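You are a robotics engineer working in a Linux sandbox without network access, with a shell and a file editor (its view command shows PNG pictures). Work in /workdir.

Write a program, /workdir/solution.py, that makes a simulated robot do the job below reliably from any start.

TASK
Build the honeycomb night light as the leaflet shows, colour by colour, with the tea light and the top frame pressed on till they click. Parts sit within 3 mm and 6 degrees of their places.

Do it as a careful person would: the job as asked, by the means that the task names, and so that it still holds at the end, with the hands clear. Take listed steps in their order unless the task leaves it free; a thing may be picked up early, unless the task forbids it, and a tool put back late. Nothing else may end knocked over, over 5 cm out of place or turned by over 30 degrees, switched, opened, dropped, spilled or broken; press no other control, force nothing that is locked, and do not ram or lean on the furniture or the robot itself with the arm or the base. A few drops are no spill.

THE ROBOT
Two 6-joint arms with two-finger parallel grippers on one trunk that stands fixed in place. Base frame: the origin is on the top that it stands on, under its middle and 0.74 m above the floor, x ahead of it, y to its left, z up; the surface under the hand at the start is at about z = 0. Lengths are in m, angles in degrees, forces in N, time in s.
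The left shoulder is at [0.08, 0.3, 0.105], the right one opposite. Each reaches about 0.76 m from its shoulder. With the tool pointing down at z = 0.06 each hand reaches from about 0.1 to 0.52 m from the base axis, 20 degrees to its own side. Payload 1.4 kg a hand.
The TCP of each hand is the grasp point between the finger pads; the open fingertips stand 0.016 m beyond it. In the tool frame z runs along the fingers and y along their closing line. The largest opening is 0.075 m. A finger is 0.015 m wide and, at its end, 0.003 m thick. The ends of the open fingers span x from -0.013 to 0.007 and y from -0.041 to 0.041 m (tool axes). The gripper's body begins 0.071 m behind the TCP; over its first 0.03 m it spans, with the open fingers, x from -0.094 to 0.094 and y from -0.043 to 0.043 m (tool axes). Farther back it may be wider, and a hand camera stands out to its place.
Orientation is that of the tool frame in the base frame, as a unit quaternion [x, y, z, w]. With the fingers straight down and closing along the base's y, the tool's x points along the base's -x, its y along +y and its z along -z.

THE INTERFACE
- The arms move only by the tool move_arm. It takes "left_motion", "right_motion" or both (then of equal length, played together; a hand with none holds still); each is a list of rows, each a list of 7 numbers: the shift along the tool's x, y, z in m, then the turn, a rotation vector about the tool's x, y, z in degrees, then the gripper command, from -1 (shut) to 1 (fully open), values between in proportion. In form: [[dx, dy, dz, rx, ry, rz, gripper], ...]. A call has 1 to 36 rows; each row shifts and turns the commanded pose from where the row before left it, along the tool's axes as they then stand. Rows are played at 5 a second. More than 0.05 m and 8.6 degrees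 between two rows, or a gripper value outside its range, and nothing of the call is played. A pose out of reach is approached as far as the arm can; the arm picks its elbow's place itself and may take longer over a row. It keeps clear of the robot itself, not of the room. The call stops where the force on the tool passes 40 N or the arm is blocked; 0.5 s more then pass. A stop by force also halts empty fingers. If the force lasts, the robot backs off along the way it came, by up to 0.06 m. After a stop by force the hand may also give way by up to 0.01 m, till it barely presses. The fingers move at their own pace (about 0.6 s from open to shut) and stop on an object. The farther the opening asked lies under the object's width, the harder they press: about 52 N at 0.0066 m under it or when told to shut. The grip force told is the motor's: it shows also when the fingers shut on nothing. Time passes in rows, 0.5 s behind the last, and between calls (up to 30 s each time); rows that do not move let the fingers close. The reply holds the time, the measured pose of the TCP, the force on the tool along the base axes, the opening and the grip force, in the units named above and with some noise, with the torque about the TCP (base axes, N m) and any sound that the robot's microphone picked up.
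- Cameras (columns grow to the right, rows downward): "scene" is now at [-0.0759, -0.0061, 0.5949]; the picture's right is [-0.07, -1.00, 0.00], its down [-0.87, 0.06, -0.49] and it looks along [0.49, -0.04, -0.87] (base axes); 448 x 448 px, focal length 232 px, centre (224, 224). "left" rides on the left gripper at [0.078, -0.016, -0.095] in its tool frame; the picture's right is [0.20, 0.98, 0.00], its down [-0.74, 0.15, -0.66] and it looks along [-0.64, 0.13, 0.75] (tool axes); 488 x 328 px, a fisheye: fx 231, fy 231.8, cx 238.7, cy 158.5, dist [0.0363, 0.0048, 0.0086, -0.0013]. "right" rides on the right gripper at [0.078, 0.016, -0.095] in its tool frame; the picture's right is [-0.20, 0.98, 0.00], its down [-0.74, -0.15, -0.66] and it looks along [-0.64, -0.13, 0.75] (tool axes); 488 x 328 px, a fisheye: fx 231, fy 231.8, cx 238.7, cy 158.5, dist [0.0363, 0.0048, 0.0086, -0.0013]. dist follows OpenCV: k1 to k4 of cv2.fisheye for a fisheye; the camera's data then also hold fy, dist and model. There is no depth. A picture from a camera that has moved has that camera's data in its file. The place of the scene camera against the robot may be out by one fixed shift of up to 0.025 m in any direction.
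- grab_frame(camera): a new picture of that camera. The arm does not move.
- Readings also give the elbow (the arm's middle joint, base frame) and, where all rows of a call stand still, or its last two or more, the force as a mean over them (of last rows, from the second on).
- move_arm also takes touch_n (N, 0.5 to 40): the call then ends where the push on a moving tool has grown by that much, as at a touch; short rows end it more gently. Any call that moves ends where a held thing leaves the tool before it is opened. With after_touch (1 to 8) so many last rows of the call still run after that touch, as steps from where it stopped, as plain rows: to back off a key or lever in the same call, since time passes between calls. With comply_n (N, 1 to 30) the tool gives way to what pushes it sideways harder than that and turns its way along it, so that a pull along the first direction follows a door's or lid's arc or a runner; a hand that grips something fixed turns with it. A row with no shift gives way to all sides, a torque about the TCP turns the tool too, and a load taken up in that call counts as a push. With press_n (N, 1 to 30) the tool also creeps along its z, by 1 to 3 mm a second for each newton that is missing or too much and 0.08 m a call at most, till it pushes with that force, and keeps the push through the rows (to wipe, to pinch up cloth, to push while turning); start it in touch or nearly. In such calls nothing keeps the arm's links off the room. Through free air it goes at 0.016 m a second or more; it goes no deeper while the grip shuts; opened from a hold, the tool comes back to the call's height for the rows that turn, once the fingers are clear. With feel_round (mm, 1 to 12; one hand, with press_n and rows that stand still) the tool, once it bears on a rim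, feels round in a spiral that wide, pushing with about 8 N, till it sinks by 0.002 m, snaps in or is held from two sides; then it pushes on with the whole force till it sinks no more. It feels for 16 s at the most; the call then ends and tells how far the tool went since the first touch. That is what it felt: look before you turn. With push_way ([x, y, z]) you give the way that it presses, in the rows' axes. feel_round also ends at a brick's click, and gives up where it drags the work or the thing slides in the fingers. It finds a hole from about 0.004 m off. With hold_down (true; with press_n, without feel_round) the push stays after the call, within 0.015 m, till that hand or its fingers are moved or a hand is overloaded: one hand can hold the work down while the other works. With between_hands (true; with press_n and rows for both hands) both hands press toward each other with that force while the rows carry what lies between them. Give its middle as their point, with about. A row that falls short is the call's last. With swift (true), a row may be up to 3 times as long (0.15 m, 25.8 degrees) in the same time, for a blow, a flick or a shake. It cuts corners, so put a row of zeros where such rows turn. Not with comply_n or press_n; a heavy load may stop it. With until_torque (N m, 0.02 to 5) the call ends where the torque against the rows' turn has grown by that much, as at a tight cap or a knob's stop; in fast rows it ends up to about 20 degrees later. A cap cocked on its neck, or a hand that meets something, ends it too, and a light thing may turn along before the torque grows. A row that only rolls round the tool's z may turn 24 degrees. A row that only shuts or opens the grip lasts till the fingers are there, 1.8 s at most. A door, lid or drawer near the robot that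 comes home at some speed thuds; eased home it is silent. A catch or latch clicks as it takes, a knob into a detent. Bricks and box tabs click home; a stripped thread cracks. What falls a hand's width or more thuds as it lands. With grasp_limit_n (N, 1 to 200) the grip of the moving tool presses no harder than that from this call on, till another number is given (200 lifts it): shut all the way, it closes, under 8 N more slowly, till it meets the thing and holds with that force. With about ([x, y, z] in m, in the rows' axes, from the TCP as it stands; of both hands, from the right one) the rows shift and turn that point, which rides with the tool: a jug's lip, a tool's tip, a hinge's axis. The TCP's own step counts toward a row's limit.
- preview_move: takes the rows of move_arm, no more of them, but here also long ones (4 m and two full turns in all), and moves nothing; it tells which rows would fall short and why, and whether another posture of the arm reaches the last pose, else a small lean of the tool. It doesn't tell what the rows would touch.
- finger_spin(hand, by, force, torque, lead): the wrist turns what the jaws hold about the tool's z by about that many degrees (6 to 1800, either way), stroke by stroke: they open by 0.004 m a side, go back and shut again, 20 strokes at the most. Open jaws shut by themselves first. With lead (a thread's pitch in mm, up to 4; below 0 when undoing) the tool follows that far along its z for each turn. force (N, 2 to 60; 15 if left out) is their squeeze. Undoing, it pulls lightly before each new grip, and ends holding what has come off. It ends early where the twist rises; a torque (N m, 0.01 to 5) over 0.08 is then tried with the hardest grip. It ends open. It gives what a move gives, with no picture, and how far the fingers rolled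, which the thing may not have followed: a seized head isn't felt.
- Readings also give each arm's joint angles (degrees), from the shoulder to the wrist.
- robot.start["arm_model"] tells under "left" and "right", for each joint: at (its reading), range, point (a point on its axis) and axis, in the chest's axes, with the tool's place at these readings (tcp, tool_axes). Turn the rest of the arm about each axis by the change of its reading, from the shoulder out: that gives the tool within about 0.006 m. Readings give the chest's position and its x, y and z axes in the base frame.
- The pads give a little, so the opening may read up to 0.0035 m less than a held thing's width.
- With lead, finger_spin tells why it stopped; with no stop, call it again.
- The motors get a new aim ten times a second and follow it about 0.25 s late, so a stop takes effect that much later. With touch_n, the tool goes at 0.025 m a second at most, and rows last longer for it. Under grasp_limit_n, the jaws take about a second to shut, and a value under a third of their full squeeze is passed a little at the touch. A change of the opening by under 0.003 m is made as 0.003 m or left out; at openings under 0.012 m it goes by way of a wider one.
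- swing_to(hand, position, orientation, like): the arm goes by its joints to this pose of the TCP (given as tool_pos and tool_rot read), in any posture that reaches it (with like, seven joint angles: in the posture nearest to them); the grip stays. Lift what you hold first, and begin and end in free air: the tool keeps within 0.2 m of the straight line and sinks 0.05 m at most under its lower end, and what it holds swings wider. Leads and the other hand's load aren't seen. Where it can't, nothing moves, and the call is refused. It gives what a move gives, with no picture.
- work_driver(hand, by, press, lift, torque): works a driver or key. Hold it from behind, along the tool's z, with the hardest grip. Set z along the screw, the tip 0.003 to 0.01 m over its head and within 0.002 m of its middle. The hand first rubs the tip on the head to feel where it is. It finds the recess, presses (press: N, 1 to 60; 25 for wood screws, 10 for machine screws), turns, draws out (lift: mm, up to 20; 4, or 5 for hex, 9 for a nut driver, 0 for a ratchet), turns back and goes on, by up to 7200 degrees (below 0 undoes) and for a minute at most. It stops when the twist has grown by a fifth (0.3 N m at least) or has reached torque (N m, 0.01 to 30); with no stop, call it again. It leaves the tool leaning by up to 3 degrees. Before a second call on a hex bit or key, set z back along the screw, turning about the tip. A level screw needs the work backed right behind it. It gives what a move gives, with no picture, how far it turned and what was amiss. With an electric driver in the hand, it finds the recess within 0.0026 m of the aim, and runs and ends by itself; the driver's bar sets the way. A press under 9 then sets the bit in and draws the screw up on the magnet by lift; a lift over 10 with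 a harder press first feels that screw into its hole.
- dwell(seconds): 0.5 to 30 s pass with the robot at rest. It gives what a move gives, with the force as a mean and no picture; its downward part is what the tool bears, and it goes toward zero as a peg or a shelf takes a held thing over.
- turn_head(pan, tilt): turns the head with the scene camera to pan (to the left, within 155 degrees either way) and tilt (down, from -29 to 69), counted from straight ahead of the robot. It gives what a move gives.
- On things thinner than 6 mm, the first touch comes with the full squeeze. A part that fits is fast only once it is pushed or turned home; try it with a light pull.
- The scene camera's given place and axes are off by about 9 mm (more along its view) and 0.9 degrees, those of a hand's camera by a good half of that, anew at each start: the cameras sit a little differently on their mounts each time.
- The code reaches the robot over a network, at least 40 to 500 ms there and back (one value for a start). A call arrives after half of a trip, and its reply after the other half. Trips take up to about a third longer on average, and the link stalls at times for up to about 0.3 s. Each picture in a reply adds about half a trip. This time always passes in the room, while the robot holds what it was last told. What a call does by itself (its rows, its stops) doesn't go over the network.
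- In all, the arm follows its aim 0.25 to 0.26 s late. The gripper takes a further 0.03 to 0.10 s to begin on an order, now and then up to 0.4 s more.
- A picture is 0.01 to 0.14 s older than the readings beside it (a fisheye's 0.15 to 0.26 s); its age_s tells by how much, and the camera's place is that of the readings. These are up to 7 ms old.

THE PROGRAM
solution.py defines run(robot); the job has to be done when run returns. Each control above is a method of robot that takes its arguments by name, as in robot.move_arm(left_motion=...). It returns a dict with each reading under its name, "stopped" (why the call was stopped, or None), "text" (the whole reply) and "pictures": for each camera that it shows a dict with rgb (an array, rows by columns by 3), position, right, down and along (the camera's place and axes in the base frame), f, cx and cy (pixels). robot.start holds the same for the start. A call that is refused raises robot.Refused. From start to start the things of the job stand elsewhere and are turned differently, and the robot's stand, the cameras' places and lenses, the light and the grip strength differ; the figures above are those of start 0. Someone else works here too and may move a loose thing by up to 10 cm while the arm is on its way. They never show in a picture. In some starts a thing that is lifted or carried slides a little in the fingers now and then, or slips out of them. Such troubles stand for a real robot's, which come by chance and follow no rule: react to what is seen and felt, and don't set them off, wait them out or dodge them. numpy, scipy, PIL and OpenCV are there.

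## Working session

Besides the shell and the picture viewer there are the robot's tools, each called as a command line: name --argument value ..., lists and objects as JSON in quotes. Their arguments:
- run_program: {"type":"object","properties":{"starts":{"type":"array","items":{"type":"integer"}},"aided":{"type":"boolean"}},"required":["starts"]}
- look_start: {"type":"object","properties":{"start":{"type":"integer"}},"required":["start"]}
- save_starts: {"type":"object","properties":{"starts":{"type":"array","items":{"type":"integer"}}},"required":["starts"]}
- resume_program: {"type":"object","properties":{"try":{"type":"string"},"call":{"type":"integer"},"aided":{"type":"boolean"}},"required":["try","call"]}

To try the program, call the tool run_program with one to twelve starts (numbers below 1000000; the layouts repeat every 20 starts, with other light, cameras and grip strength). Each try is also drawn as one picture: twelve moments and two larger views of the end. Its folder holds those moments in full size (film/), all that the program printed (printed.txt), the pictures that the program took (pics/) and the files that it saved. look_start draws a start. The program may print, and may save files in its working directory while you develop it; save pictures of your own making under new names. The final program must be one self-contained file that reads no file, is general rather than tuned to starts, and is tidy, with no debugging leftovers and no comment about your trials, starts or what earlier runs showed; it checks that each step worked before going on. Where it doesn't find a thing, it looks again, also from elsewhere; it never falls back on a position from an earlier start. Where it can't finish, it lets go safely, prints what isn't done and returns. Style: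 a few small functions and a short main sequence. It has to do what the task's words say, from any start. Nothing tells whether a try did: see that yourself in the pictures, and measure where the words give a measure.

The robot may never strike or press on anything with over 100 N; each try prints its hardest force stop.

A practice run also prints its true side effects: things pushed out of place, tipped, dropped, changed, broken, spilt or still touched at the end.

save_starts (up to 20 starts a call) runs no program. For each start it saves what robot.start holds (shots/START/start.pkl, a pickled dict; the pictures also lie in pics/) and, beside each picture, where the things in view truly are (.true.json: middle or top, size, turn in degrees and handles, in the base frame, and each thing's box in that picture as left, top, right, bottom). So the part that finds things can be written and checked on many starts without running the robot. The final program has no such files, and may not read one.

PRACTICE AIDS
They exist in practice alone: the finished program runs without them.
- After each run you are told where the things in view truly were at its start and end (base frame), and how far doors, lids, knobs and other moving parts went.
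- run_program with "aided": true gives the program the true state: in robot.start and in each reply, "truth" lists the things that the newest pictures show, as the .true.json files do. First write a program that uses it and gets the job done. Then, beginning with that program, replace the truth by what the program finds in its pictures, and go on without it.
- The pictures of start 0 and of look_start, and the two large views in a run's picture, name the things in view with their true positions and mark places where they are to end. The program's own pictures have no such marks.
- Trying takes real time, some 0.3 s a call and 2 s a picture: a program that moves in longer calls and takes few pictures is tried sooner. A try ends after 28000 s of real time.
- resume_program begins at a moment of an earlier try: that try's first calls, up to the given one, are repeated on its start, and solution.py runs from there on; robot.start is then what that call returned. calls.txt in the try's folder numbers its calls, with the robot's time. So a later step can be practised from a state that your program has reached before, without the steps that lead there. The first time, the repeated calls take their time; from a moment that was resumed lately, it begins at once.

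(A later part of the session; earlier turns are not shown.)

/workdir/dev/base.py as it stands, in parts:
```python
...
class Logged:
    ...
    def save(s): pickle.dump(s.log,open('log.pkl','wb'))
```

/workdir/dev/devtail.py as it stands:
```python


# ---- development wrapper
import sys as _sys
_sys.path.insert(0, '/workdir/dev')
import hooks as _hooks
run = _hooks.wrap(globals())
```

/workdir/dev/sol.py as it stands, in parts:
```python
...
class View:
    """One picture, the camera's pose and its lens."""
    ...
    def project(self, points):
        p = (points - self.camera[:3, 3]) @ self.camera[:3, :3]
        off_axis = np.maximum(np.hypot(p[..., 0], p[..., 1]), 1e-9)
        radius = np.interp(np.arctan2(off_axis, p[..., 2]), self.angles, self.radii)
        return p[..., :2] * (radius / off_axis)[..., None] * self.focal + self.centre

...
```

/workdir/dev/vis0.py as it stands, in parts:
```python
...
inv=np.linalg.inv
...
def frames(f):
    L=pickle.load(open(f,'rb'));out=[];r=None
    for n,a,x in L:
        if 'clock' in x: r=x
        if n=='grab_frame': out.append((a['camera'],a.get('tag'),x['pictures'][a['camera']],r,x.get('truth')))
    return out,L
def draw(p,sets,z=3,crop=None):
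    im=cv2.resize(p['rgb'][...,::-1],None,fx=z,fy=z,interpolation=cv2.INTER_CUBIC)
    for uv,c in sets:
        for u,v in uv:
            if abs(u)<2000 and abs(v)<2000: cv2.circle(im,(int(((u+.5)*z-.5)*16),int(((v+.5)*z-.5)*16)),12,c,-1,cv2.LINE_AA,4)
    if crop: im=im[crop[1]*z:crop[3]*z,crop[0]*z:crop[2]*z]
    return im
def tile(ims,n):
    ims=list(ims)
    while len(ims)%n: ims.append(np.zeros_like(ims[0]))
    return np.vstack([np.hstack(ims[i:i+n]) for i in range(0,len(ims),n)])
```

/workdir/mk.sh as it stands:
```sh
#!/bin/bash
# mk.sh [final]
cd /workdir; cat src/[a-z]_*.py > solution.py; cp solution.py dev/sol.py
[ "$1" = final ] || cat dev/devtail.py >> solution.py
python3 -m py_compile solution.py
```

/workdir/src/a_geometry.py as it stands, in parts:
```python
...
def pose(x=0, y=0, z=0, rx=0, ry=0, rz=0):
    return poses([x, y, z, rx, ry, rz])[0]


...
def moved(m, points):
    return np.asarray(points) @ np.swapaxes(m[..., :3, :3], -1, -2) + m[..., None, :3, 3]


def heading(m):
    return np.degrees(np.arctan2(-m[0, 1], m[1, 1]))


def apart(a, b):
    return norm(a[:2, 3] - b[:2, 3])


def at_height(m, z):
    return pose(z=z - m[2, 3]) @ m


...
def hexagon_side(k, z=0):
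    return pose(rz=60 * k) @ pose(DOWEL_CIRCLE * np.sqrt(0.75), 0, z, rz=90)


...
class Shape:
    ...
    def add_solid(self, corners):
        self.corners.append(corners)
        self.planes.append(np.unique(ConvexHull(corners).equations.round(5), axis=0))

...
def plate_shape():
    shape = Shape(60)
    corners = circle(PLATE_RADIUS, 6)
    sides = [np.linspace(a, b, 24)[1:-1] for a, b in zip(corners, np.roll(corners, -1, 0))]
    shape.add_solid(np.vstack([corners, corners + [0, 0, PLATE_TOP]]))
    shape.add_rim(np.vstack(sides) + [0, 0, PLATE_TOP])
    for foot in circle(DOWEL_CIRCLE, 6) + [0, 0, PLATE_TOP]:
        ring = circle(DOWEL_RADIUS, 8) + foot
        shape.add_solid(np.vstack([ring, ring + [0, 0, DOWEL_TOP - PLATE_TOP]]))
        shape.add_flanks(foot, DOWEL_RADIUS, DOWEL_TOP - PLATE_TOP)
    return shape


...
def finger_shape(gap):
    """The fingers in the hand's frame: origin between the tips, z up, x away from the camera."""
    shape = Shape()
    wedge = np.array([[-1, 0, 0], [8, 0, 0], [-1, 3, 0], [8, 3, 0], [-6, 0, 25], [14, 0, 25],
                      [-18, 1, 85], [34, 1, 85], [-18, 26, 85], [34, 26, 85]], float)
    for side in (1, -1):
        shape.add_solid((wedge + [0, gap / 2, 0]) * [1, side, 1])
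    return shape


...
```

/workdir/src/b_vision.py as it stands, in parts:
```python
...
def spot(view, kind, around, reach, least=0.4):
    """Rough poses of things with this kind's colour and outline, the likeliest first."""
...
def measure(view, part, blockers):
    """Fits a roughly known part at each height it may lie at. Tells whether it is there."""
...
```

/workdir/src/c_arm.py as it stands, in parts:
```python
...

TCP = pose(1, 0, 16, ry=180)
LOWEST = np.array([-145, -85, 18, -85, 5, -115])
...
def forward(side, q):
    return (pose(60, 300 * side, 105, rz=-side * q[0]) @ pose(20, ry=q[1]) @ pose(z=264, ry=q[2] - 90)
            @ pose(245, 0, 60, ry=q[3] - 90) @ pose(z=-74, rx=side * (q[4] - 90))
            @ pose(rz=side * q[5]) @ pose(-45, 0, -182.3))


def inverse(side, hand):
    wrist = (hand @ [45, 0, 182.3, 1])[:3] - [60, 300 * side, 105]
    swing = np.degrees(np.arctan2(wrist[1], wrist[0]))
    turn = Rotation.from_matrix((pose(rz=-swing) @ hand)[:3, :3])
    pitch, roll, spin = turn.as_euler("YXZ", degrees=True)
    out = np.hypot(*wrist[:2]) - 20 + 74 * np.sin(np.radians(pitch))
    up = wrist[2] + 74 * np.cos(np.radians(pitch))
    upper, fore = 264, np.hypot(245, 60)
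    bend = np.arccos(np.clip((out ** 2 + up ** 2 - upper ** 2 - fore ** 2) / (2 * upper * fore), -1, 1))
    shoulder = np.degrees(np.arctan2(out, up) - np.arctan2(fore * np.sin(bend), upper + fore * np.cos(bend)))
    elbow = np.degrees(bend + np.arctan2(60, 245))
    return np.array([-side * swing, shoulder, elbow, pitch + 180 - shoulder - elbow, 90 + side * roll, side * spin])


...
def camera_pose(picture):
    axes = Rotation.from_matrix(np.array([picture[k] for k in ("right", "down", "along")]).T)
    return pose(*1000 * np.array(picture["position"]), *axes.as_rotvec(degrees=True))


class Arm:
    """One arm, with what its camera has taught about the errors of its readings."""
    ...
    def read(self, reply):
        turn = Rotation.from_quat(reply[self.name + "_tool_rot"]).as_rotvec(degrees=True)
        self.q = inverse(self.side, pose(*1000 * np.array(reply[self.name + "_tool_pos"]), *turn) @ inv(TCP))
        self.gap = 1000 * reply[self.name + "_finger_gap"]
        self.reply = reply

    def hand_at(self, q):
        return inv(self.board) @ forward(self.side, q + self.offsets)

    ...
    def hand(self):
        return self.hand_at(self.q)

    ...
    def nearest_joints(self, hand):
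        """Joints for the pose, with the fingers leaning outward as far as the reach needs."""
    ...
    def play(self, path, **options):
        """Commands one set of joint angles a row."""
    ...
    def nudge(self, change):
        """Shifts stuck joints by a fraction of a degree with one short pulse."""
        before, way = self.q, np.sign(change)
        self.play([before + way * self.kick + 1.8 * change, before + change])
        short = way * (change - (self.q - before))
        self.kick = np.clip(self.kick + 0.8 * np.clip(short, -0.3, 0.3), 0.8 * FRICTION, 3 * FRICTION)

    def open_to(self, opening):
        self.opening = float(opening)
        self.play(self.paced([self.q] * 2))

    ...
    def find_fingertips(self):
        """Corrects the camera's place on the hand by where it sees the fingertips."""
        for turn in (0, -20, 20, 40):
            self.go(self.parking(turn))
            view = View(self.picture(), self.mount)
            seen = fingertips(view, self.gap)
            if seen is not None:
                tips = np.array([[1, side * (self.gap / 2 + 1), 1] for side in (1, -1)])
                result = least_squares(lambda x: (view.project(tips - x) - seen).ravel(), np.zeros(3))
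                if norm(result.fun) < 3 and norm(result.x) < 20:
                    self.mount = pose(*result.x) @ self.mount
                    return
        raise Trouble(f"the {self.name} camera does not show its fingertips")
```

View /workdir/start0/pics/000_scene.png

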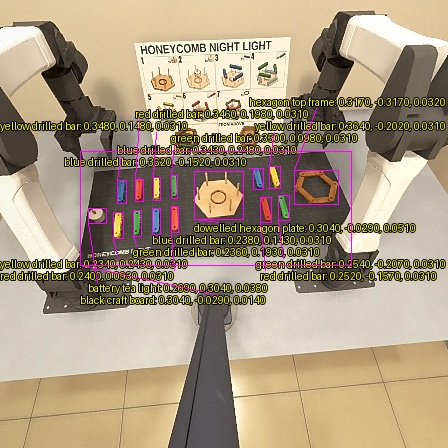

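View /workdir/start0/pics/000_left.png

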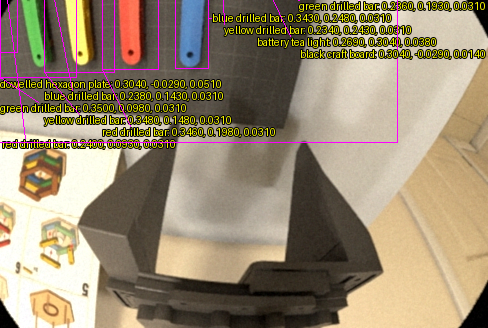

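View /workdir/v/a.png

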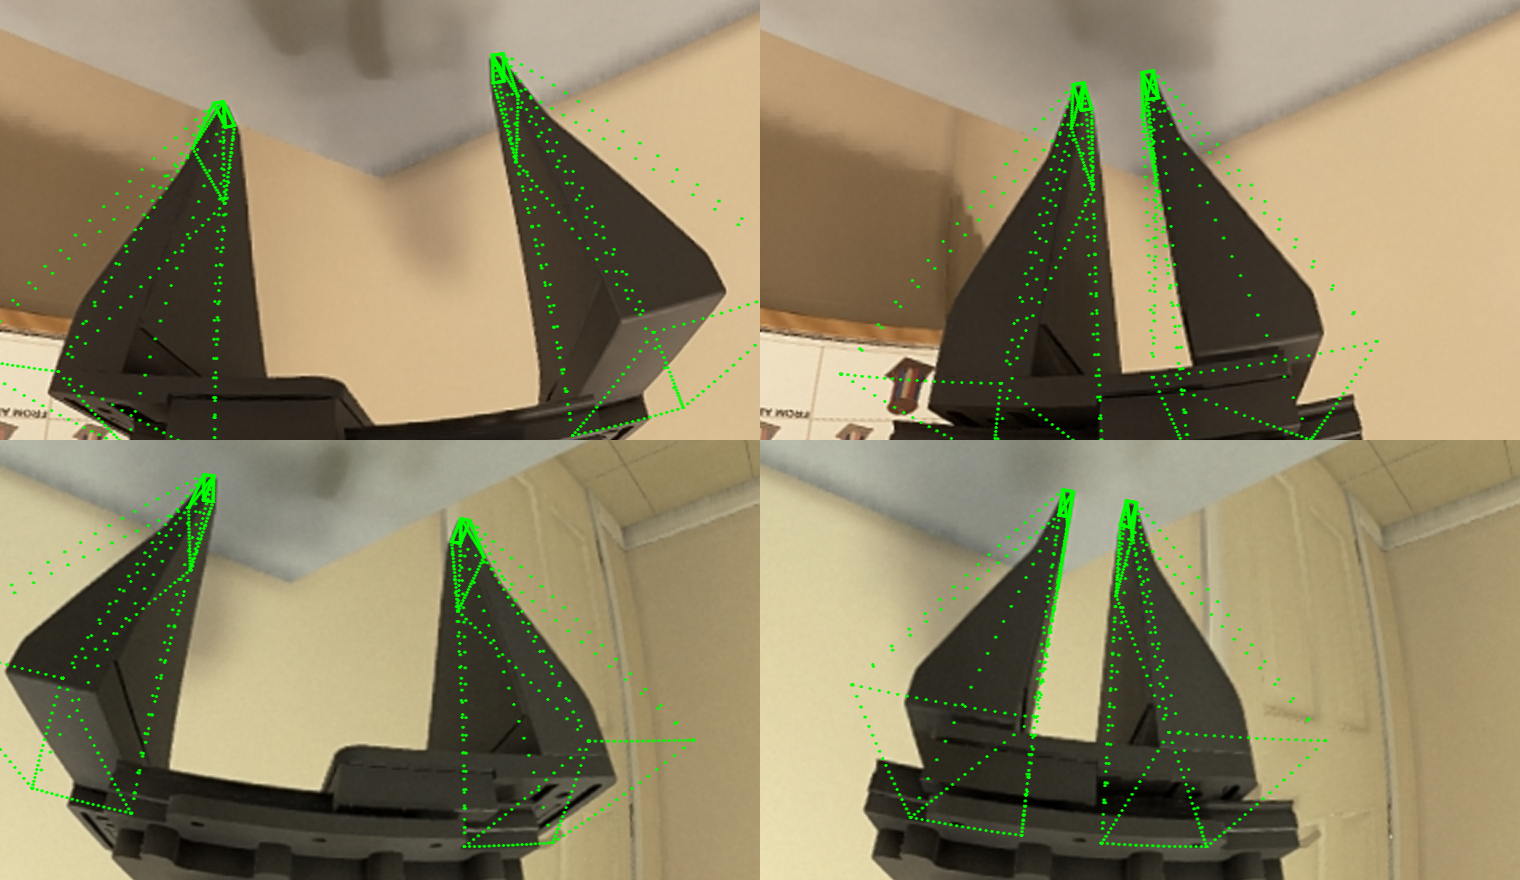

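```bash
cd /workdir && ls runs dev v shots/0 shots/0/pics; cat shots/0/pics/*scene*.true.json | head -c 2500
```

```text
dev:
__pycache__
an1.py
base.py
cal.py
cal1.pkl
cal1.py
cal2.py
cal3.py
cal4.py
col.py
devtail.py
reach.py
sol.py
t1.py
vis0.py

runs:
002_start0
003_start0
004_start0
005_start11
005_start12
006_start12
007_start0
007_start21
007_start42
008_start0
008_start21
008_start42

shots/0:
pics
start.pkl

shots/0/pics:
000_left.json
000_left.png
000_left.true.json
000_right.json
000_right.png
000_right.true.json
000_scene.json
000_scene.png
000_scene.true.json

v:
a.png
b.png
{"time_s": 0.0, "things": [{"name": "dowelled hexagon plate", "centre": [0.304, -0.029, 0.051], "size": [0.144, 0.125, 0.063], "yaw": -87.0, "tilt": 0, "foot_top_z": [0.019, 0.082], "box": [194, 171, 243, 219]}, {"name": "blue drilled bar", "centre": [0.238, 0.143, 0.031], "size": [0.075, 0.016, 0.01], "yaw": 3.0, "tilt": 0, "foot_top_z": [0.026, 0.036], "box": [152, 208, 160, 234]}, {"name": "blue drilled bar", "centre": [0.362, -0.152, 0.031], "size": [0.075, 0.016, 0.01], "yaw": 3.0, "tilt": 0, "foot_top_z": [0.026, 0.036], "box": [253, 168, 263, 189]}, {"name": "blue drilled bar", "centre": [0.343, 0.248, 0.031], "size": [0.075, 0.016, 0.01], "yaw": 3.0, "tilt": 0, "foot_top_z": [0.026, 0.036], "box": [117, 180, 126, 203]}, {"name": "green drilled bar", "centre": [0.35, 0.098, 0.031], "size": [0.075, 0.016, 0.01], "yaw": 3.0, "tilt": 0, "foot_top_z": [0.026, 0.036], "box": [171, 175, 177, 198]}, {"name": "green drilled bar", "centre": [0.236, 0.193, 0.031], "size": [0.075, 0.016, 0.01], "yaw": 3.0, "tilt": 0, "foot_top_z": [0.026, 0.036], "box": [133, 210, 141, 236]}, {"name": "green drilled bar", "centre": [0.254, -0.207, 0.031], "size": [0.075, 0.016, 0.01], "yaw": 3.0, "tilt": 0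, "foot_top_z": [0.026, 0.036], "box": [278, 195, 289, 220]}, {"name": "yellow drilled bar", "centre": [0.234, 0.243, 0.031], "size": [0.075, 0.016, 0.01], "yaw": 3.0, "tilt": 0, "foot_top_z": [0.026, 0.036], "box": [113, 212, 123, 238]}, {"name": "yellow drilled bar", "centre": [0.364, -0.202, 0.031], "size": [0.075, 0.016, 0.01], "yaw": 3.0, "tilt": 0, "foot_top_z": [0.026, 0.036], "box": [269, 166, 280, 188]}, {"name": "yellow drilled bar", "centre": [0.348, 0.148, 0.031], "size": [0.075, 0.016, 0.01], "yaw": 3.0, "tilt": 0, "foot_top_z": [0.026, 0.036], "box": [153, 177, 160, 200]}, {"name": "red drilled bar", "centre": [0.252, -0.157, 0.031], "size": [0.075, 0.016, 0.01], "yaw": 3.0, "tilt": 0, "foot_top_z": [0.026, 0.036], "box": [260, 197, 271, 222]}, {"name": "red drilled bar", "centre": [0.346, 0.198, 0.031], "size": [0.075, 0.016, 0.01], "yaw": 3.0, "tilt": 0, "foot_top_z": [0.026, 0.036], "box": [135, 179, 143, 201]}, {"name": "red drilled bar", "centre": [0.24, 0.093, 0.031], "size": [0.075, 0.016, 0.01], "yaw": 3.0, "tilt": 0, "foot_top_z": [0.026, 0.036], "box": [171, 206, 178, 232]}, {"name": "battery tea light", "centre": [0.269, 0.304, 0.038], "size": [0.037, 0.037, 0.038], "yaw": -87.0, "tilt": 0, "foot_top_z": [0.019, 0.057], "box": [88, 208, 106, 223]}, {"
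```

```bash
cd /workdir && python3 - <<'E'
import re
p='src/c_arm.py';s=open(p).read()
s=s.replace("TCP = pose(1, 0, 16, ry=180)","TCP = pose(z=16, ry=180)").replace("pose(-45, 0, -182.3)","pose(-44, 0, -182.3)").replace("[45, 0, 182.3, 1]","[44, 0, 182.3, 1]")
s=s.replace("tips = np.array([[1, side * (self.gap / 2 + 1), 1]","tips = np.array([[-5, side * (self.gap / 2 + 1), 1]")
open(p,'w').write(s)
p='src/a_geometry.py';s=open(p).read()
a=s.index("    wedge = np.array(");b=s.index("    return shape",a)
s=s[:a]+'''    sections = [np.array([[x, y + gap / 2, z] for x in (-7.5, back) for y in (-0.3, thickness)])
                for z, back, thickness in ((-0.5, 8, 3.5), (30, 22, 10), (62, 75, 27), (90, 94, 27))]
    for side, k in itertools.product((1, -1), range(3)):
        shape.add_solid(np.vstack(sections[k:k + 2]) * [1, side, 1])
'''+s[b:]
open(p,'w').write(s)
E
./mk.sh
cat > dev/t2.py <<'E'
import sol as S, time
from cal import *
class R0: pass
ims=[]
for run in ['005_start12']:
  F,L=frames(f'runs/{run}/log.pkl')
  R0.start=L[0][2];A={h:S.Arm(R0,h) for h in SG}
  for i in (0,23):
    h,tag,p,r,_=F[i];a=A[h];a.read(r);a.go=lambda *x:0;a.picture=lambda:p
    m=a.mount;a.find_fingertips();print(h,(a.mount-m)[:3,3])
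    for k in (i,i+3):
      a.read(F[k][3]);v=S.View(F[k][2],a.mount);sets=[]
      for c in S.finger_shape(a.gap).corners:
        for e,f in [(0,4),(1,5),(2,6),(3,7),(0,1),(1,3),(3,2),(2,0)]: sets.append((v.project(np.linspace(c[e],c[f],14)),(0,255,0)))
      ims.append(draw(F[k][2],sets,2,(60,90,440,310)))
cv2.imwrite('v/a.png',tile(ims,2))
E
python3 dev/t2.py
```

```text
right [ 4.20615132 -0.87676499 -7.94318413]
left [1.47711071 7.61073124 4.72123171]
```

View /workdir/v/a.png

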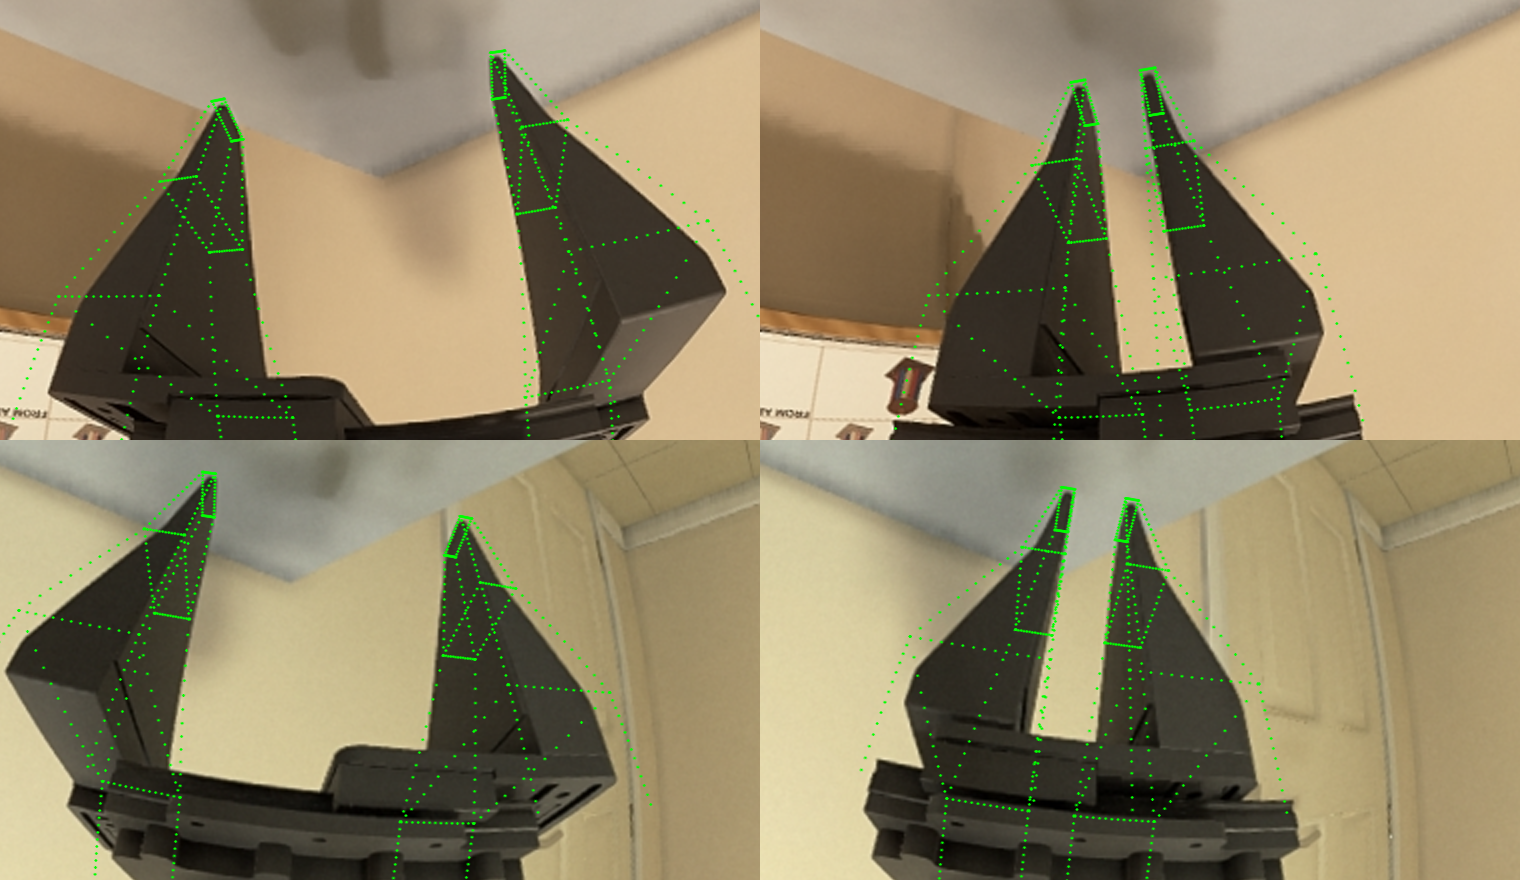

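```bash
cd /workdir && cat > dev/hooks.py <<'E'
"""Development wrapper: logging, overlays, experiments."""
import numpy as np, cv2, pickle, os, time, traceback, sys
from base import Logged
np.set_printoptions(precision=2,suppress=True,linewidth=170,floatmode='fixed',sign=' ')
class NS:
    def __init__(s,g): s.__dict__=g
def wrap(g):
    S=NS(g);inner=g.get('run')
    def run(robot):
        R=Logged(robot);views=[];dbg=open('dbg.txt','w')
        def D(*a):
            print('#%d'%(len(R.log)-1),*a,file=dbg,flush=True)
        g['D']=D
        vinit=S.View.__init__;vsnap=S.View.snap
        def init(v,p,c):
            vinit(v,p,c);v.rec=dict(call=len(R.log)-1,sets=[]);views.append(v.rec)
        def snap(v,place,points,tangents,*a,**k):
            out=vsnap(v,place,points,tangents,*a,**k)
            v.rec['sets'].append((v.project(S.moved(out[0],points)).astype(np.float32),out[1],k.get('lines',False)))
            return out
        S.View.__init__=init;S.View.snap=snap
        vfit=S.View.fit
        def fit(v,part,blockers,*a,**k):
            before=part.pose.copy();out=vfit(v,part,blockers,*a,**k)
            v.rec.setdefault('fits',[]).append(dict(kind=part.kind,before=before,out=out,camera=v.camera.copy(),a=a,k=k,blockers=[(b.kind,b.pose.copy()) for b in blockers if b is not part]))
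            return out
        S.View.fit=fit
        look=S.Arm.look
        def lk(a,*x,**k):
            before=a.hand;v=look(a,*x,**k);v.rec.update(camera=v.camera.copy(),hand=a.hand,q=a.q,offsets=a.offsets,gap=a.gap,arm=a.name,sure=v.sure,board=a.board,mount=a.mount,before=before)
            d=a.hand[:3,3]-before[:3,3]
            if not v.sure or np.abs(d).max()>4: D('look',a.name,v.sure,'jump',d)
            return v
        S.Arm.look=lk
        t=time.time()
        try:
            if os.path.exists('/workdir/dev/exp.py'):
                import exp;exp.run(S,R,D)
            else: inner(R)
        except BaseException:
            traceback.print_exc(file=sys.stdout)
        finally:
            D('end real %.0fs cpu %.0fs'%(time.time()-t,time.process_time()))
            R.save();pickle.dump(views,open('views.pkl','wb'))
    return run
E
cat > dev/show.py <<'E'
"""show.py run call[,call..] [zoom] [crop l,t,r,b] [cols] [raw] -> v/a.png"""
import sys,pickle,glob,cv2,numpy as np
from vis0 import draw,tile
run=glob.glob('/workdir/runs/'+sys.argv[1]+'*')[0] if not glob.glob('/workdir/runs/'+sys.argv[1]) else '/workdir/runs/'+sys.argv[1]
L=pickle.load(open(run+'/log.pkl','rb'));V=pickle.load(open(run+'/views.pkl','rb'))
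z=int(sys.argv[3]) if len(sys.argv)>3 else 2
crop=eval(sys.argv[4]) if len(sys.argv)>4 else None
cols=int(sys.argv[5]) if len(sys.argv)>5 else 2
ims=[]
for c in map(int,sys.argv[2].split(',')):
    v=min(V,key=lambda v:abs(v['call']-c+0.1));p=list(L[v['call']][2]['pictures'].values())[0];sets=[]
    for uv,ok,lines in ([] if len(sys.argv)>6 else v['sets']):
        if not lines: sets+=[(uv[ok],(0,255,0)),(uv[~ok],(255,0,255))]
    im=np.ascontiguousarray(draw(p,sets,z,crop));cv2.putText(im,str(v['call']),(4,16),0,.6,(0,255,255),2);ims.append(im)
h=max(i.shape[0] for i in ims);w=max(i.shape[1] for i in ims)
ims=[np.pad(i,((0,h-i.shape[0]),(0,w-i.shape[1]),(0,0))) for i in ims]
cv2.imwrite('/workdir/v/a.png',tile(ims,min(cols,len(ims))))
E
cat > dev/exp.py <<'E'
import numpy as np
from numpy.linalg import inv,norm
def run(S,R,D):
    pose,twist=S.pose,S.twist
    arms=[S.Arm(R,n) for n in ('left','right')]
    def go(a,*h,**k):
        a.go(*h,**k);q=a.nearest_joints(h[-1]);D('go',a.name,'dq',a.q-q,'dx',a.hand[:3,3]-a.hand_at(q)[:3,3],'F',np.array(a.reply[a.name+'_force']))
    for a in arms:
        m=a.mount;a.find_fingertips();D(a.name,'mount',(a.mount-m)[:3,3])
    p=R.grab_frame(camera='scene')['pictures']['scene']
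    sv=S.View(p,pose(z=-19)@S.camera_pose(p))
    plate=S.spot(sv,'plate',pose(330),(200,450))[0];D('plate',twist(plate.pose))
    origin=plate.pose;sv.camera=inv(origin)@sv.camera
    a=arms[0];a.board=a.board@origin
    for x,y,z,t in [(-10,90,110,-40),(-40,50,100,-30),(-10,60,100,-60),(30,110,100,-50)]:
        go(a,pose(x,y,z,rz=t)@pose(ry=-15));v=a.look();D('off',a.offsets,twist(a.board))
        for c in S.spot(v,'plate',pose(),(130,130))[:1]:
            ok=S.measure(v,c,[a.fingers]);D('plate',ok,twist(c.pose))
            if ok: plate=c
    sv.camera=pose(*plate.pose[:3,3])@sv.camera
    def settle(goal,n=6):
        for i in range(n):
            f=lambda q:np.r_[a.hand_at(q)[:3,3]-goal[:3,3],twist(a.hand_at(q)@inv(goal))[3:]]*[1,1,.2,.2,.2,.7]
            e=f(a.q);J=np.array([(f(a.q+.01*np.eye(6)[k])-e)/.01 for k in S.WRIST]).T
            ch=np.zeros(6);ch[3:]=np.linalg.lstsq(J,-e,rcond=None)[0];ch[abs(ch)<[1,1,1,.06,.08,.2]]=0
            if not ch.any(): break
            q=a.q;a.nudge(ch);D('  nudge',ch[3:],'got',a.q-q,'kick',a.kick[3:])
    for side in (2,4):
        hints=[c for c in S.spot(sv,'blue',pose(),(160,380),0.5) if c.pose[1,3]>0];hints.sort(key=lambda c:c.pose[1,3]);D([twist(c.pose) for c in hints])
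        bar=hints[0 if side==2 else -1];grip=pose(z=-1)@pose(ry=-15)
        a.opening=36;go(a,pose(z=60)@bar.pose@grip);v=a.look()
        bar=min(S.spot(v,'blue',bar.pose,(100,100)),key=lambda c:S.apart(c.pose,bar.pose));D(S.measure(v,bar,[a.fingers]),twist(bar.pose))
        for z in (18,0):
            go(a,pose(z=z)@bar.pose@grip,pace=10);v=a.look();D(S.measure(v,bar,[a.fingers]),twist(bar.pose),'rel',twist(inv(bar.pose)@a.hand))
        settle(bar.pose@grip)
        a.open_to(0);D(a.reply['text']);v=a.look()
        def inhand(v,tag):
            nonlocal grip
            bar.pose,sh=v.fit(bar,[a.fingers,plate],[3,3,3,2,5,3],(3,3,0,0,0,3));grip=inv(bar.pose)@a.hand
            D(tag,'share %.2f'%sh,'bar',twist(bar.pose),'grip',twist(grip))
        inhand(v,'closed')
        go(a,pose(z=30)@a.hand);v=a.look();bar.pose=a.hand@inv(grip);inhand(v,'lifted')
        seat=lambda:min([plate.pose@S.hexagon_side(side,S.PLATE_TOP)@pose(rz=f) for f in (0,180)],key=lambda m:abs(S.heading(m)+45))
        H=lambda z:S.at_height(seat(),z)@grip
        go(a,S.at_height(a.hand,85),H(85))
        def see(tag):
            v=a.look();bar.pose=a.hand@inv(grip);inhand(v,tag)
            plate.pose,sh=v.fit(plate,[a.fingers,bar],S.RESTING,(3,3,0,0,0,0));D('   plate %.2f'%sh,twist(plate.pose),'REL',twist(inv(seat())@bar.pose))
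        see('over');go(a,H(68),pace=8)
        for k in range(4):
            see('hover')
            if norm(twist(inv(seat())@bar.pose)[:2])<.5: break
            settle(H(68))
        see('hover')
        q=a.q;e=np.eye(6)[1]
        a.play([q+e*t for t in list(np.arange(1.2,1.45+2.2,.2))]+[q+e*2.2]);D(a.reply['text'],a.q-q);see('down')
        if bar.pose[2,3]<59:
            for z in (40,25,10):
                go(a,H(z),pace=4);see('slide')
            a.open_to(26);see('open');go(a,pose(z=80)@a.hand,pace=10);a.look()
        else: break
E
./mk.sh
```

```text
(no output)
```

run_program --starts '[0]' --aided true

```text
start 0: the program ran to its end; ended at 122 s after 93 calls; force stops 0; side effects: hc blue2 is still touched; picture: runs/009_start0/film.png
truly, at the start (base frame, m): dowelled hexagon plate middle [0.304, -0.029, 0.051], turned -87.0 degrees; blue drilled bar middle [0.238, 0.143, 0.031], turned 3.0 degrees; blue drilled bar middle [0.362, -0.152, 0.031], turned 3.0 degrees; blue drilled bar middle [0.343, 0.248, 0.031], turned 3.0 degrees; green drilled bar middle [0.35, 0.098, 0.031], turned 3.0 degrees; green drilled bar middle [0.236, 0.193, 0.031], turned 3.0 degrees; green drilled bar middle [0.254, -0.207, 0.031], turned 3.0 degrees; yellow drilled bar middle [0.234, 0.243, 0.031], turned 3.0 degrees; yellow drilled bar middle [0.364, -0.202, 0.031], turned 3.0 degrees; yellow drilled bar middle [0.348, 0.148, 0.031], turned 3.0 degrees; red drilled bar middle [0.252, -0.157, 0.031], turned 3.0 degrees; red drilled bar middle [0.346, 0.198, 0.031], turned 3.0 degrees; red drilled bar middle [0.24, 0.093, 0.031], turned 3.0 degrees; battery tea light middle [0.269, 0.304, 0.038], turned -87.0 degrees; hexagon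 top frame middle [0.317, -0.317, 0.032], turned -87.0 degrees; black craft board middle [0.304, -0.029, 0.014], turned -87.0 degrees
truly, at the end (base frame, m): dowelled hexagon plate middle [0.304, -0.029, 0.051], turned -87.0 degrees; blue drilled bar middle [0.277, 0.011, 0.032], turned 33.0 degrees; blue drilled bar middle [0.362, -0.152, 0.031], turned 3.0 degrees; blue drilled bar middle [0.254, -0.056, 0.088], turned -30.0 degrees; green drilled bar middle [0.35, 0.098, 0.031], turned 3.0 degrees; green drilled bar middle [0.236, 0.193, 0.031], turned 3.0 degrees; green drilled bar middle [0.254, -0.207, 0.031], turned 3.0 degrees; yellow drilled bar middle [0.234, 0.243, 0.031], turned 3.0 degrees; yellow drilled bar middle [0.364, -0.202, 0.031], turned 3.0 degrees; yellow drilled bar middle [0.348, 0.148, 0.031], turned 3.0 degrees; red drilled bar middle [0.252, -0.157, 0.031], turned 3.0 degrees; red drilled bar middle [0.346, 0.198, 0.031], turned 3.0 degrees; red drilled bar middle [0.24, 0.093, 0.031], turned 3.0 degrees; hexagon top frame middle [0.317, -0.317, 0.032], turned -87.0 degrees; black craft board middle [0.304, -0.029, 0.014], turned -87.0 degrees; honeycomb night light leaflet middle [0.595, -0.045, 0.133], turned -89.0 degrees
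```

```bash
cd /workdir && cat runs/009_start0/dbg.txt | cut -c1-220 | grep -v '^\(left\|right\|chest\|head\|clock\)'
```

```text
#2 left mount [-0.35 -1.56 -0.80]
#4 right mount [ 4.88  2.23 -3.14]
#5 plate [334.00 -18.00   0.00   0.00   0.00   6.00]
#6 go left dq [ 0.02  0.08  0.10  0.07  0.07  0.25] dx [-0.51  0.44 -0.97] F [-0.30 -0.30 -0.40]
#7 look left True jump [ 6.55  6.57  0.97]
#7 off [-0.00 -0.21  0.02  1.53  2.02 -0.44] [324.26 -15.81  18.73   0.00   0.00   4.12]
#7 plate True [-20.12 -10.03   0.03  -0.05  -0.02  -0.25]
#8 go left dq [-0.14  0.25 -0.60  0.46 -0.22 -0.47] dx [ 0.61 -0.06  1.25] F [ 0.40 -1.70  0.80]
#9 off [ 0.03  0.10 -0.13  1.50  2.20 -0.99] [324.13 -16.38  18.70   0.00   0.00   3.58]
#9 plate True [-20.18 -10.04   0.08  -0.04  -0.03  -0.32]
#10 go left dq [ 0.04 -0.13  0.49  0.01  0.23  0.22] dx [-1.20  1.87 -1.59] F [-1.80  0.80 -1.60]
#11 off [-0.06  0.00 -0.14  1.46  1.95 -1.13] [324.13 -16.38  18.70   0.00   0.00   3.58]
#11 plate True [-20.15  -9.96   0.13  -0.04  -0.01  -0.26]
#12 go left dq [ 0.08 -0.35  0.16 -0.16  0.15 -0.09] dx [-0.00  0.08  1.29] F [-0.10 -0.10 -0.40]
#13 off [ 0.02  0.08 -0.32  1.58  1.79 -1.09] [324.58 -16.79  18.64   0.00   0.00   3.57]
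#13 plate True [-20.20 -10.01   0.16  -0.13  -0.06  -0.14]
#13 [array([-70.00, 176.00,   7.00,   0.00,   0.00,   0.00]), array([  52.00,  276.00,    7.00,    0.00,    0.00,    0.00])]
#14 go left dq [-0.33 -1.00 -0.21  0.16 -0.37 -0.56] dx [ 0.53  0.16  4.63] F [ 0.60  0.80  0.80]
#15 True [-77.14 165.24   5.57   0.06  -0.95  -0.16]
#16 go left dq [-0.38  0.27 -0.23  0.29 -0.42 -0.25] dx [-0.07  0.57 -0.07] F [ 1.40 -0.60  0.30]
#17 True [-77.90 165.05   6.86   0.11  -0.26  -0.04] rel [  1.16   1.57  15.22  -0.02 -15.01   0.00]
#18 go left dq [-0.13  0.21 -0.27  0.31 -0.21 -0.43] dx [-0.17  0.27  0.30] F [ 0.00 -1.00 -0.10]
#19 True [-78.21 165.05   7.07   0.15  -0.02   0.04] rel [  0.04   0.35  -0.84   0.13 -14.99  -0.41]
#20   nudge [ 0.00  0.00  0.40] got [-0.03  0.00 -0.00  0.04  0.05  0.54] kick [ 1.20  0.90  0.86]
#21   nudge [ 0.00 -0.11  0.00] got [-0.22  0.00  0.01 -0.03 -0.21 -0.20] kick [ 1.20  0.82  0.86]
#22   nudge [ 0.00 -0.22  0.00] got [ 0.05  0.07 -0.09  0.10 -0.08 -0.05] kick [ 1.20  0.93  0.86]
#23 clock: 38.4
#24 closed share 0.87 bar [-79.28 165.09   8.06   0.70   0.53  -0.57] grip [  0.88  -0.32  -1.78  -0.49 -15.43   0.62]
#25 go left dq [-0.06 -0.89  0.29 -0.07 -0.02 -0.11] dx [-0.22  0.56  2.01] F [-1.00  0.00  0.10]
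#26 lifted share 0.90 bar [-79.71 165.46  40.27   0.62   0.23  -0.44] grip [  0.99  -0.40  -1.71  -0.89 -15.65   0.55]
#27 go left dq [-0.12 -0.22  0.61 -0.43 -0.28 -0.44] dx [-0.75  0.83 -1.41] F [-2.10  2.60 -1.90]
#28 over share 0.95 bar [-41.56  32.97  81.41   1.40  -0.32  29.62] grip [ -0.93  -0.88  -0.35  -1.81 -14.95   0.89]
#28    plate 0.91 [-19.94  -9.93  -0.12  -0.06  -0.01  -0.14] REL [ 2.58  0.26 73.88  1.31 -0.68 -0.24]
#29 go left dq [-0.10 -0.26 -0.01  0.09  0.15 -0.18] dx [ 0.70  0.99  1.56] F [ 1.20 -1.40  0.90]
#30 hover share 0.93 bar [-43.65  32.74  69.72   0.25  -0.39  29.34] grip [ -0.86  -0.80  -0.46  -1.83 -14.73   1.19]
#30    plate 0.95 [-19.84  -9.80  -0.25   0.00  -0.04  -0.11] REL [ 0.61  1.10 62.28  0.15 -0.40 -0.56]
#31   nudge [-0.14 -0.19  0.59] got [-0.05  0.00 -0.01 -0.17 -0.05  0.44] kick [ 1.17  1.04  0.98]
#32   nudge [ 0.00 -0.24  0.00] got [-0.03  0.05 -0.06  0.10 -0.22  0.10] kick [ 1.17  1.06  0.98]
#33   nudge [ 0.00 -0.08  0.00] got [-0.10 -0.03  0.07 -0.10 -0.26 -0.10] kick [ 1.17  0.92  0.98]
#34 hover share 0.95 bar [-44.10  31.07  69.66  -0.63  -0.06  29.87] grip [ -1.03  -0.76  -0.32  -1.37 -14.73   1.18]
#34    plate 0.95 [-19.77  -9.89  -0.27   0.04  -0.04  -0.09] REL [-0.59  0.02 62.22 -0.64  0.16 -0.04]
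#35   nudge [ 0.00  0.20  0.00] got [ 0.03  0.06 -0.11  0.13  0.15  0.03] kick [ 1.17  0.96  0.98]
#36   nudge [ 0.00  0.10  0.00] got [ 0.10 -0.01  0.02 -0.03  0.11 -0.02] kick [ 1.17  0.95  0.98]
#37   nudge [ 0.00  0.17  0.00] got [ 0.00  0.00  0.00  0.00  0.00  0.00] kick [ 1.17  1.09  0.98]
#38   nudge [ 0.00  0.17  0.00] got [ 0.01 -0.04  0.06 -0.05  0.11 -0.00] kick [ 1.17  1.14  0.98]
#39 hover share 0.98 bar [-43.39  31.47  69.78  -0.80  -0.25  30.02] grip [ -1.00  -0.75  -0.26  -1.19 -14.83   1.03]
#39    plate 0.95 [-19.82  -9.87  -0.31   0.03  -0.05  -0.10] REL [ 0.26 -0.04 62.38 -0.83  0.03  0.12]
#40 hover share 0.93 bar [-43.48  31.45  69.85  -0.90  -0.38  30.00] grip [ -0.94  -0.74  -0.39  -1.08 -14.79   1.03]
#40    plate 0.95 [-19.84  -9.82  -0.32   0.05  -0.07  -0.10] REL [ 0.18 -0.07 62.46 -0.96 -0.05  0.10]
#41 clock: 59.7
#42 down share 0.92 bar [-43.81  32.02  58.77   1.21   0.51  30.11] grip [ -0.91  -0.82  -0.34  -1.49 -14.87   0.97]
#42    plate 0.96 [-19.81  -9.82  -0.33   0.04  -0.07  -0.04] REL [  0.19   0.61  51.39   1.28   0.25   0.15]
#43 go left dq [-0.08 -0.28  0.25 -0.05 -0.03  0.07] dx [-0.14  0.89  0.52] F [-0.80  0.70 -1.00]
#44 slide share 0.80 bar [-43.43  33.09  40.01  -0.52  -0.70  30.54] grip [ -1.82  -1.22   0.30  -0.95 -14.32   0.48]
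#44    plate 0.93 [-20.10  -8.76  -0.29   0.09  -0.08   0.37] REL [ 1.11  0.30 32.57 -0.72 -0.41  0.18]
#45 go left dq [-0.05 -0.07 -0.26  0.41  0.16  0.06] dx [ 0.50  0.79  1.50] F [ 0.10  0.20 -0.40]
#46 slide share 0.90 bar [-43.54  32.81  26.39  -0.65  -0.94  29.59] grip [ -2.01  -0.75   0.32   0.09 -13.94   1.04]
#46    plate 0.92 [-20.32  -8.69  -0.22   0.11  -0.13   0.31] REL [ 0.98 -0.07 18.88 -0.90 -0.55 -0.71]
#47 go left dq [ 0.00  0.05 -0.50  0.50  0.13 -0.29] dx [ 0.51  0.01  1.86] F [ 0.30 -1.00 -0.50]
#48 slide share 0.78 bar [-43.70  32.48  12.33   1.24   0.27  30.06] grip [ -1.74  -0.61   0.14  -1.00 -14.23   1.16]
#48    plate 0.94 [-20.54  -8.91  -0.11   0.15  -0.15   0.35] REL [ 0.98 -0.20  4.69  1.20  0.14 -0.30]
#50 open share 0.68 bar [-43.65  32.40   8.51   2.37  -2.44  29.71] grip [ -1.49   0.04   4.06  -1.23 -11.28   1.50]
#50    plate 0.94 [-20.30  -9.34  -0.15   0.13  -0.16   0.33] REL [ 0.96  0.19  0.93  1.61 -2.74 -0.62]
#51 go left dq [-0.11 -0.27  0.74 -0.50 -0.00 -0.11] dx [ 0.02  1.21 -1.68] F [-0.20  0.00 -1.40]
#52 [array([-70.00, 176.00,   7.00,   0.00,   0.00,   0.00]), array([  52.00,  276.00,    7.00,    0.00,    0.00,    0.00])]
#53 go left dq [-0.34 -0.41 -0.38  0.58 -0.04 -0.10] dx [-0.30  1.86  3.60] F [ 0.20  1.00  0.10]
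#54 False [  68.00  266.00    7.00    0.00    0.00    0.00]
#55 go left dq [-0.35  0.14 -0.48  0.36 -0.36 -0.38] dx [ 1.06  0.92  1.35] F [ 1.30  0.30  0.90]
#56 False [  68.00  266.00    7.00    0.00    0.00    0.00] rel [  0.87   1.78  18.10  -0.42 -14.94  -0.03]
#57 go left dq [-0.32  0.10 -0.40  0.41 -0.28 -0.21] dx [ 0.53  0.97  1.13] F [ 0.60  0.20  0.00]
#58 False [  68.00  266.00    7.00    0.00    0.00    0.00] rel [  0.43   1.12   0.49  -0.17 -14.86   0.12]
#59   nudge [ 0.00 -0.37  0.00] got [-0.21 -0.01 -0.13  0.16 -0.51 -0.02] kick [ 1.17  1.03  0.98]
#60   nudge [ 0.00 -0.25  0.00] got [-0.11 -0.13  0.15 -0.17 -0.23 -0.08] kick [ 1.17  1.04  0.98]
#61   nudge [ 0.00 -0.22  0.00] got [ 0.00  0.07 -0.09  0.11 -0.13  0.02] kick [ 1.17  1.11  0.98]
#62   nudge [ 0.00 -0.08  0.00] got [ 0.00  0.02  0.03 -0.09 -0.22  0.03] kick [ 1.17  1.00  0.98]
#63   nudge [ 0.09  0.14  0.00] got [ 0.02  0.04 -0.07  0.16  0.10  0.01] kick [ 1.12  1.04  0.98]
#64   nudge [ 0.00  0.08  0.00] got [-0.00  0.02 -0.02  0.00 -0.00 -0.00] kick [ 1.12  1.10  0.98]
#65 clock: 90.7
#66 closed share 0.29 bar [  70.45  265.86    7.04    0.14    1.82    2.14] grip [ -2.80  -1.53   0.53  -1.61 -16.37  -2.11]
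#67 go left dq [-0.04 -0.28  0.15 -0.24 -0.06 -0.03] dx [ 0.49 -0.03  0.86] F [-0.50 -0.10 -0.80]
#68 lifted share 0.41 bar [ 67.13 265.47  38.26  -0.01   0.53   1.70] grip [  1.21  -1.29   0.27  -1.59 -15.54  -1.74]
#69 go left dq [-0.21 -0.77  1.05 -0.60 -0.30 -0.12] dx [-0.08  1.69  0.71] F [-2.10  3.30 -3.00]
#70 over share 0.37 bar [-42.50 -45.50  80.92   0.88  -1.40 -30.43] grip [  2.97  -1.47   1.69  -1.65 -14.47  -0.76]
#70    plate 0.88 [-20.64  -9.37  -0.14   0.00  -0.12   0.29] REL [-0.94  5.50 73.40  1.13 -1.01 -0.73]
#71 go left dq [-0.01 -0.19 -0.37  0.53  0.25 -0.19] dx [ 0.46  1.28  2.87] F [ 0.80 -0.70 -0.20]
#72 hover share 0.33 bar [-42.89 -50.29  71.27   0.44  -1.39 -29.59] grip [  1.48  -1.46   0.90  -2.08 -13.69  -1.00]
#72    plate 0.84 [-20.55  -9.42  -0.08  -0.09  -0.06   0.36] REL [ 0.93  1.01 63.62  0.82 -1.12  0.05]
#73   nudge [ 0.00 -0.40  0.00] got [-0.04 -0.10  0.10 -0.01 -0.49  0.03] kick [ 1.12  1.03  0.98]
#74 hover share 0.35 bar [-45.99 -50.56  73.41   0.12  -1.05 -28.66] grip [  3.17  -1.12  -1.19  -2.22 -13.61  -2.00]
#74    plate 0.81 [-20.60  -9.42   0.01  -0.15  -0.03   0.36] REL [-1.60 -0.83 65.60  0.50 -0.87  0.97]
#75   nudge [-0.32  0.22 -1.05] got [-0.01  0.00  0.03 -0.31  0.10 -1.10] kick [ 1.13  1.13  0.94]
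#76   nudge [ 0.00  0.11  0.00] got [-0.02 -0.01 -0.01  0.02 -0.00 -0.02] kick [ 1.13  1.22  0.94]
#77 hover share 0.41 bar [-46.00 -50.53  74.83   0.60  -0.10 -30.60] grip [  4.46  -0.46  -2.44  -2.24 -14.88  -1.11]
#77    plate 0.87 [-20.60  -9.41   0.01  -0.16   0.06   0.35] REL [-1.70 -0.89 66.97  0.78  0.09 -0.95]
#78   nudge [-0.16  0.65  0.84] got [ 0.02 -0.07  0.12 -0.11  0.68  0.74] kick [ 1.17  1.20  1.02]
#79   nudge [-0.15  0.00  0.00] got [ 0.04  0.13 -0.23 -0.22  0.01  0.03] kick [ 1.12  1.20  1.02]
#80   nudge [ 0.27  0.12  0.00] got [-0.05 -0.01  0.02  0.39  0.07 -0.04] kick [ 1.02  1.24  1.02]
#81   nudge [-0.14  0.00  0.00] got [ 0.03  0.03 -0.08  0.04  0.01  0.02] kick [ 1.17  1.24  1.02]
#82   nudge [-0.12  0.00  0.00] got [ 0.04 -0.02  0.03 -0.01  0.01  0.04] kick [ 1.26  1.24  1.02]
#83   nudge [-0.13  0.00  0.00] got [-0.01 -0.05  0.10 -0.21 -0.00 -0.01] kick [ 1.20  1.24  1.02]
#84 hover share 0.27 bar [-42.88 -49.89  76.75   0.24   0.50 -28.56] grip [  3.72  -1.52  -4.32  -1.45 -15.92  -2.33]
#84    plate 0.86 [-20.61  -9.46   0.12  -0.20   0.06   0.32] REL [  0.74   1.20  68.76   0.31   0.58   1.12]
#85   nudge [-0.13 -0.72 -0.97] got [-0.05 -0.12  0.20 -0.52 -0.72 -1.03] kick [ 0.96  1.23  0.97]
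#86   nudge [ 0.21 -0.11  0.00] got [-0.03  0.04 -0.07  0.11 -0.07  0.09] kick [ 1.04  1.26  0.97]
#87   nudge [ 0.16 -0.11  0.00] got [-0.02  0.03 -0.02  0.07 -0.25  0.02] kick [ 1.11  1.16  0.97]
#88   nudge [ 0.11  0.08  0.00] got [ 0.01 -0.00  0.03 -0.02 -0.01 -0.10] kick [ 1.21  1.23  0.97]
#89   nudge [ 0.10  0.13  0.00] got [ 0.03  0.07 -0.12  0.13  0.09  0.02] kick [ 1.19  1.26  0.97]
#90   nudge [ 0.08  0.10  0.00] got [ 0.03 -0.02  0.05 -0.03  0.17  0.00] kick [ 1.28  1.21  0.97]
#91 hover share 0.24 bar [-43.35 -51.75  77.49   0.29   1.36 -29.10] grip [  2.84  -1.21  -5.12  -1.89 -16.59  -2.87]
#91    plate 0.83 [-20.67  -9.42   0.17  -0.22   0.08   0.36] REL [ 1.28 -0.70 69.42  0.17  1.41  0.53]
#92 clock: 121.5
#93 down share 0.36 bar [-42.69 -51.88  70.38   1.57   2.75 -29.92] grip [  2.12  -1.21  -6.37  -2.01 -17.19  -2.00]
#93    plate 0.83 [-20.65  -9.42   0.18  -0.22   0.10   0.33] REL [ 1.88 -0.46 62.30  1.05  3.04 -0.25]
#93 end real 188s cpu 8s
```

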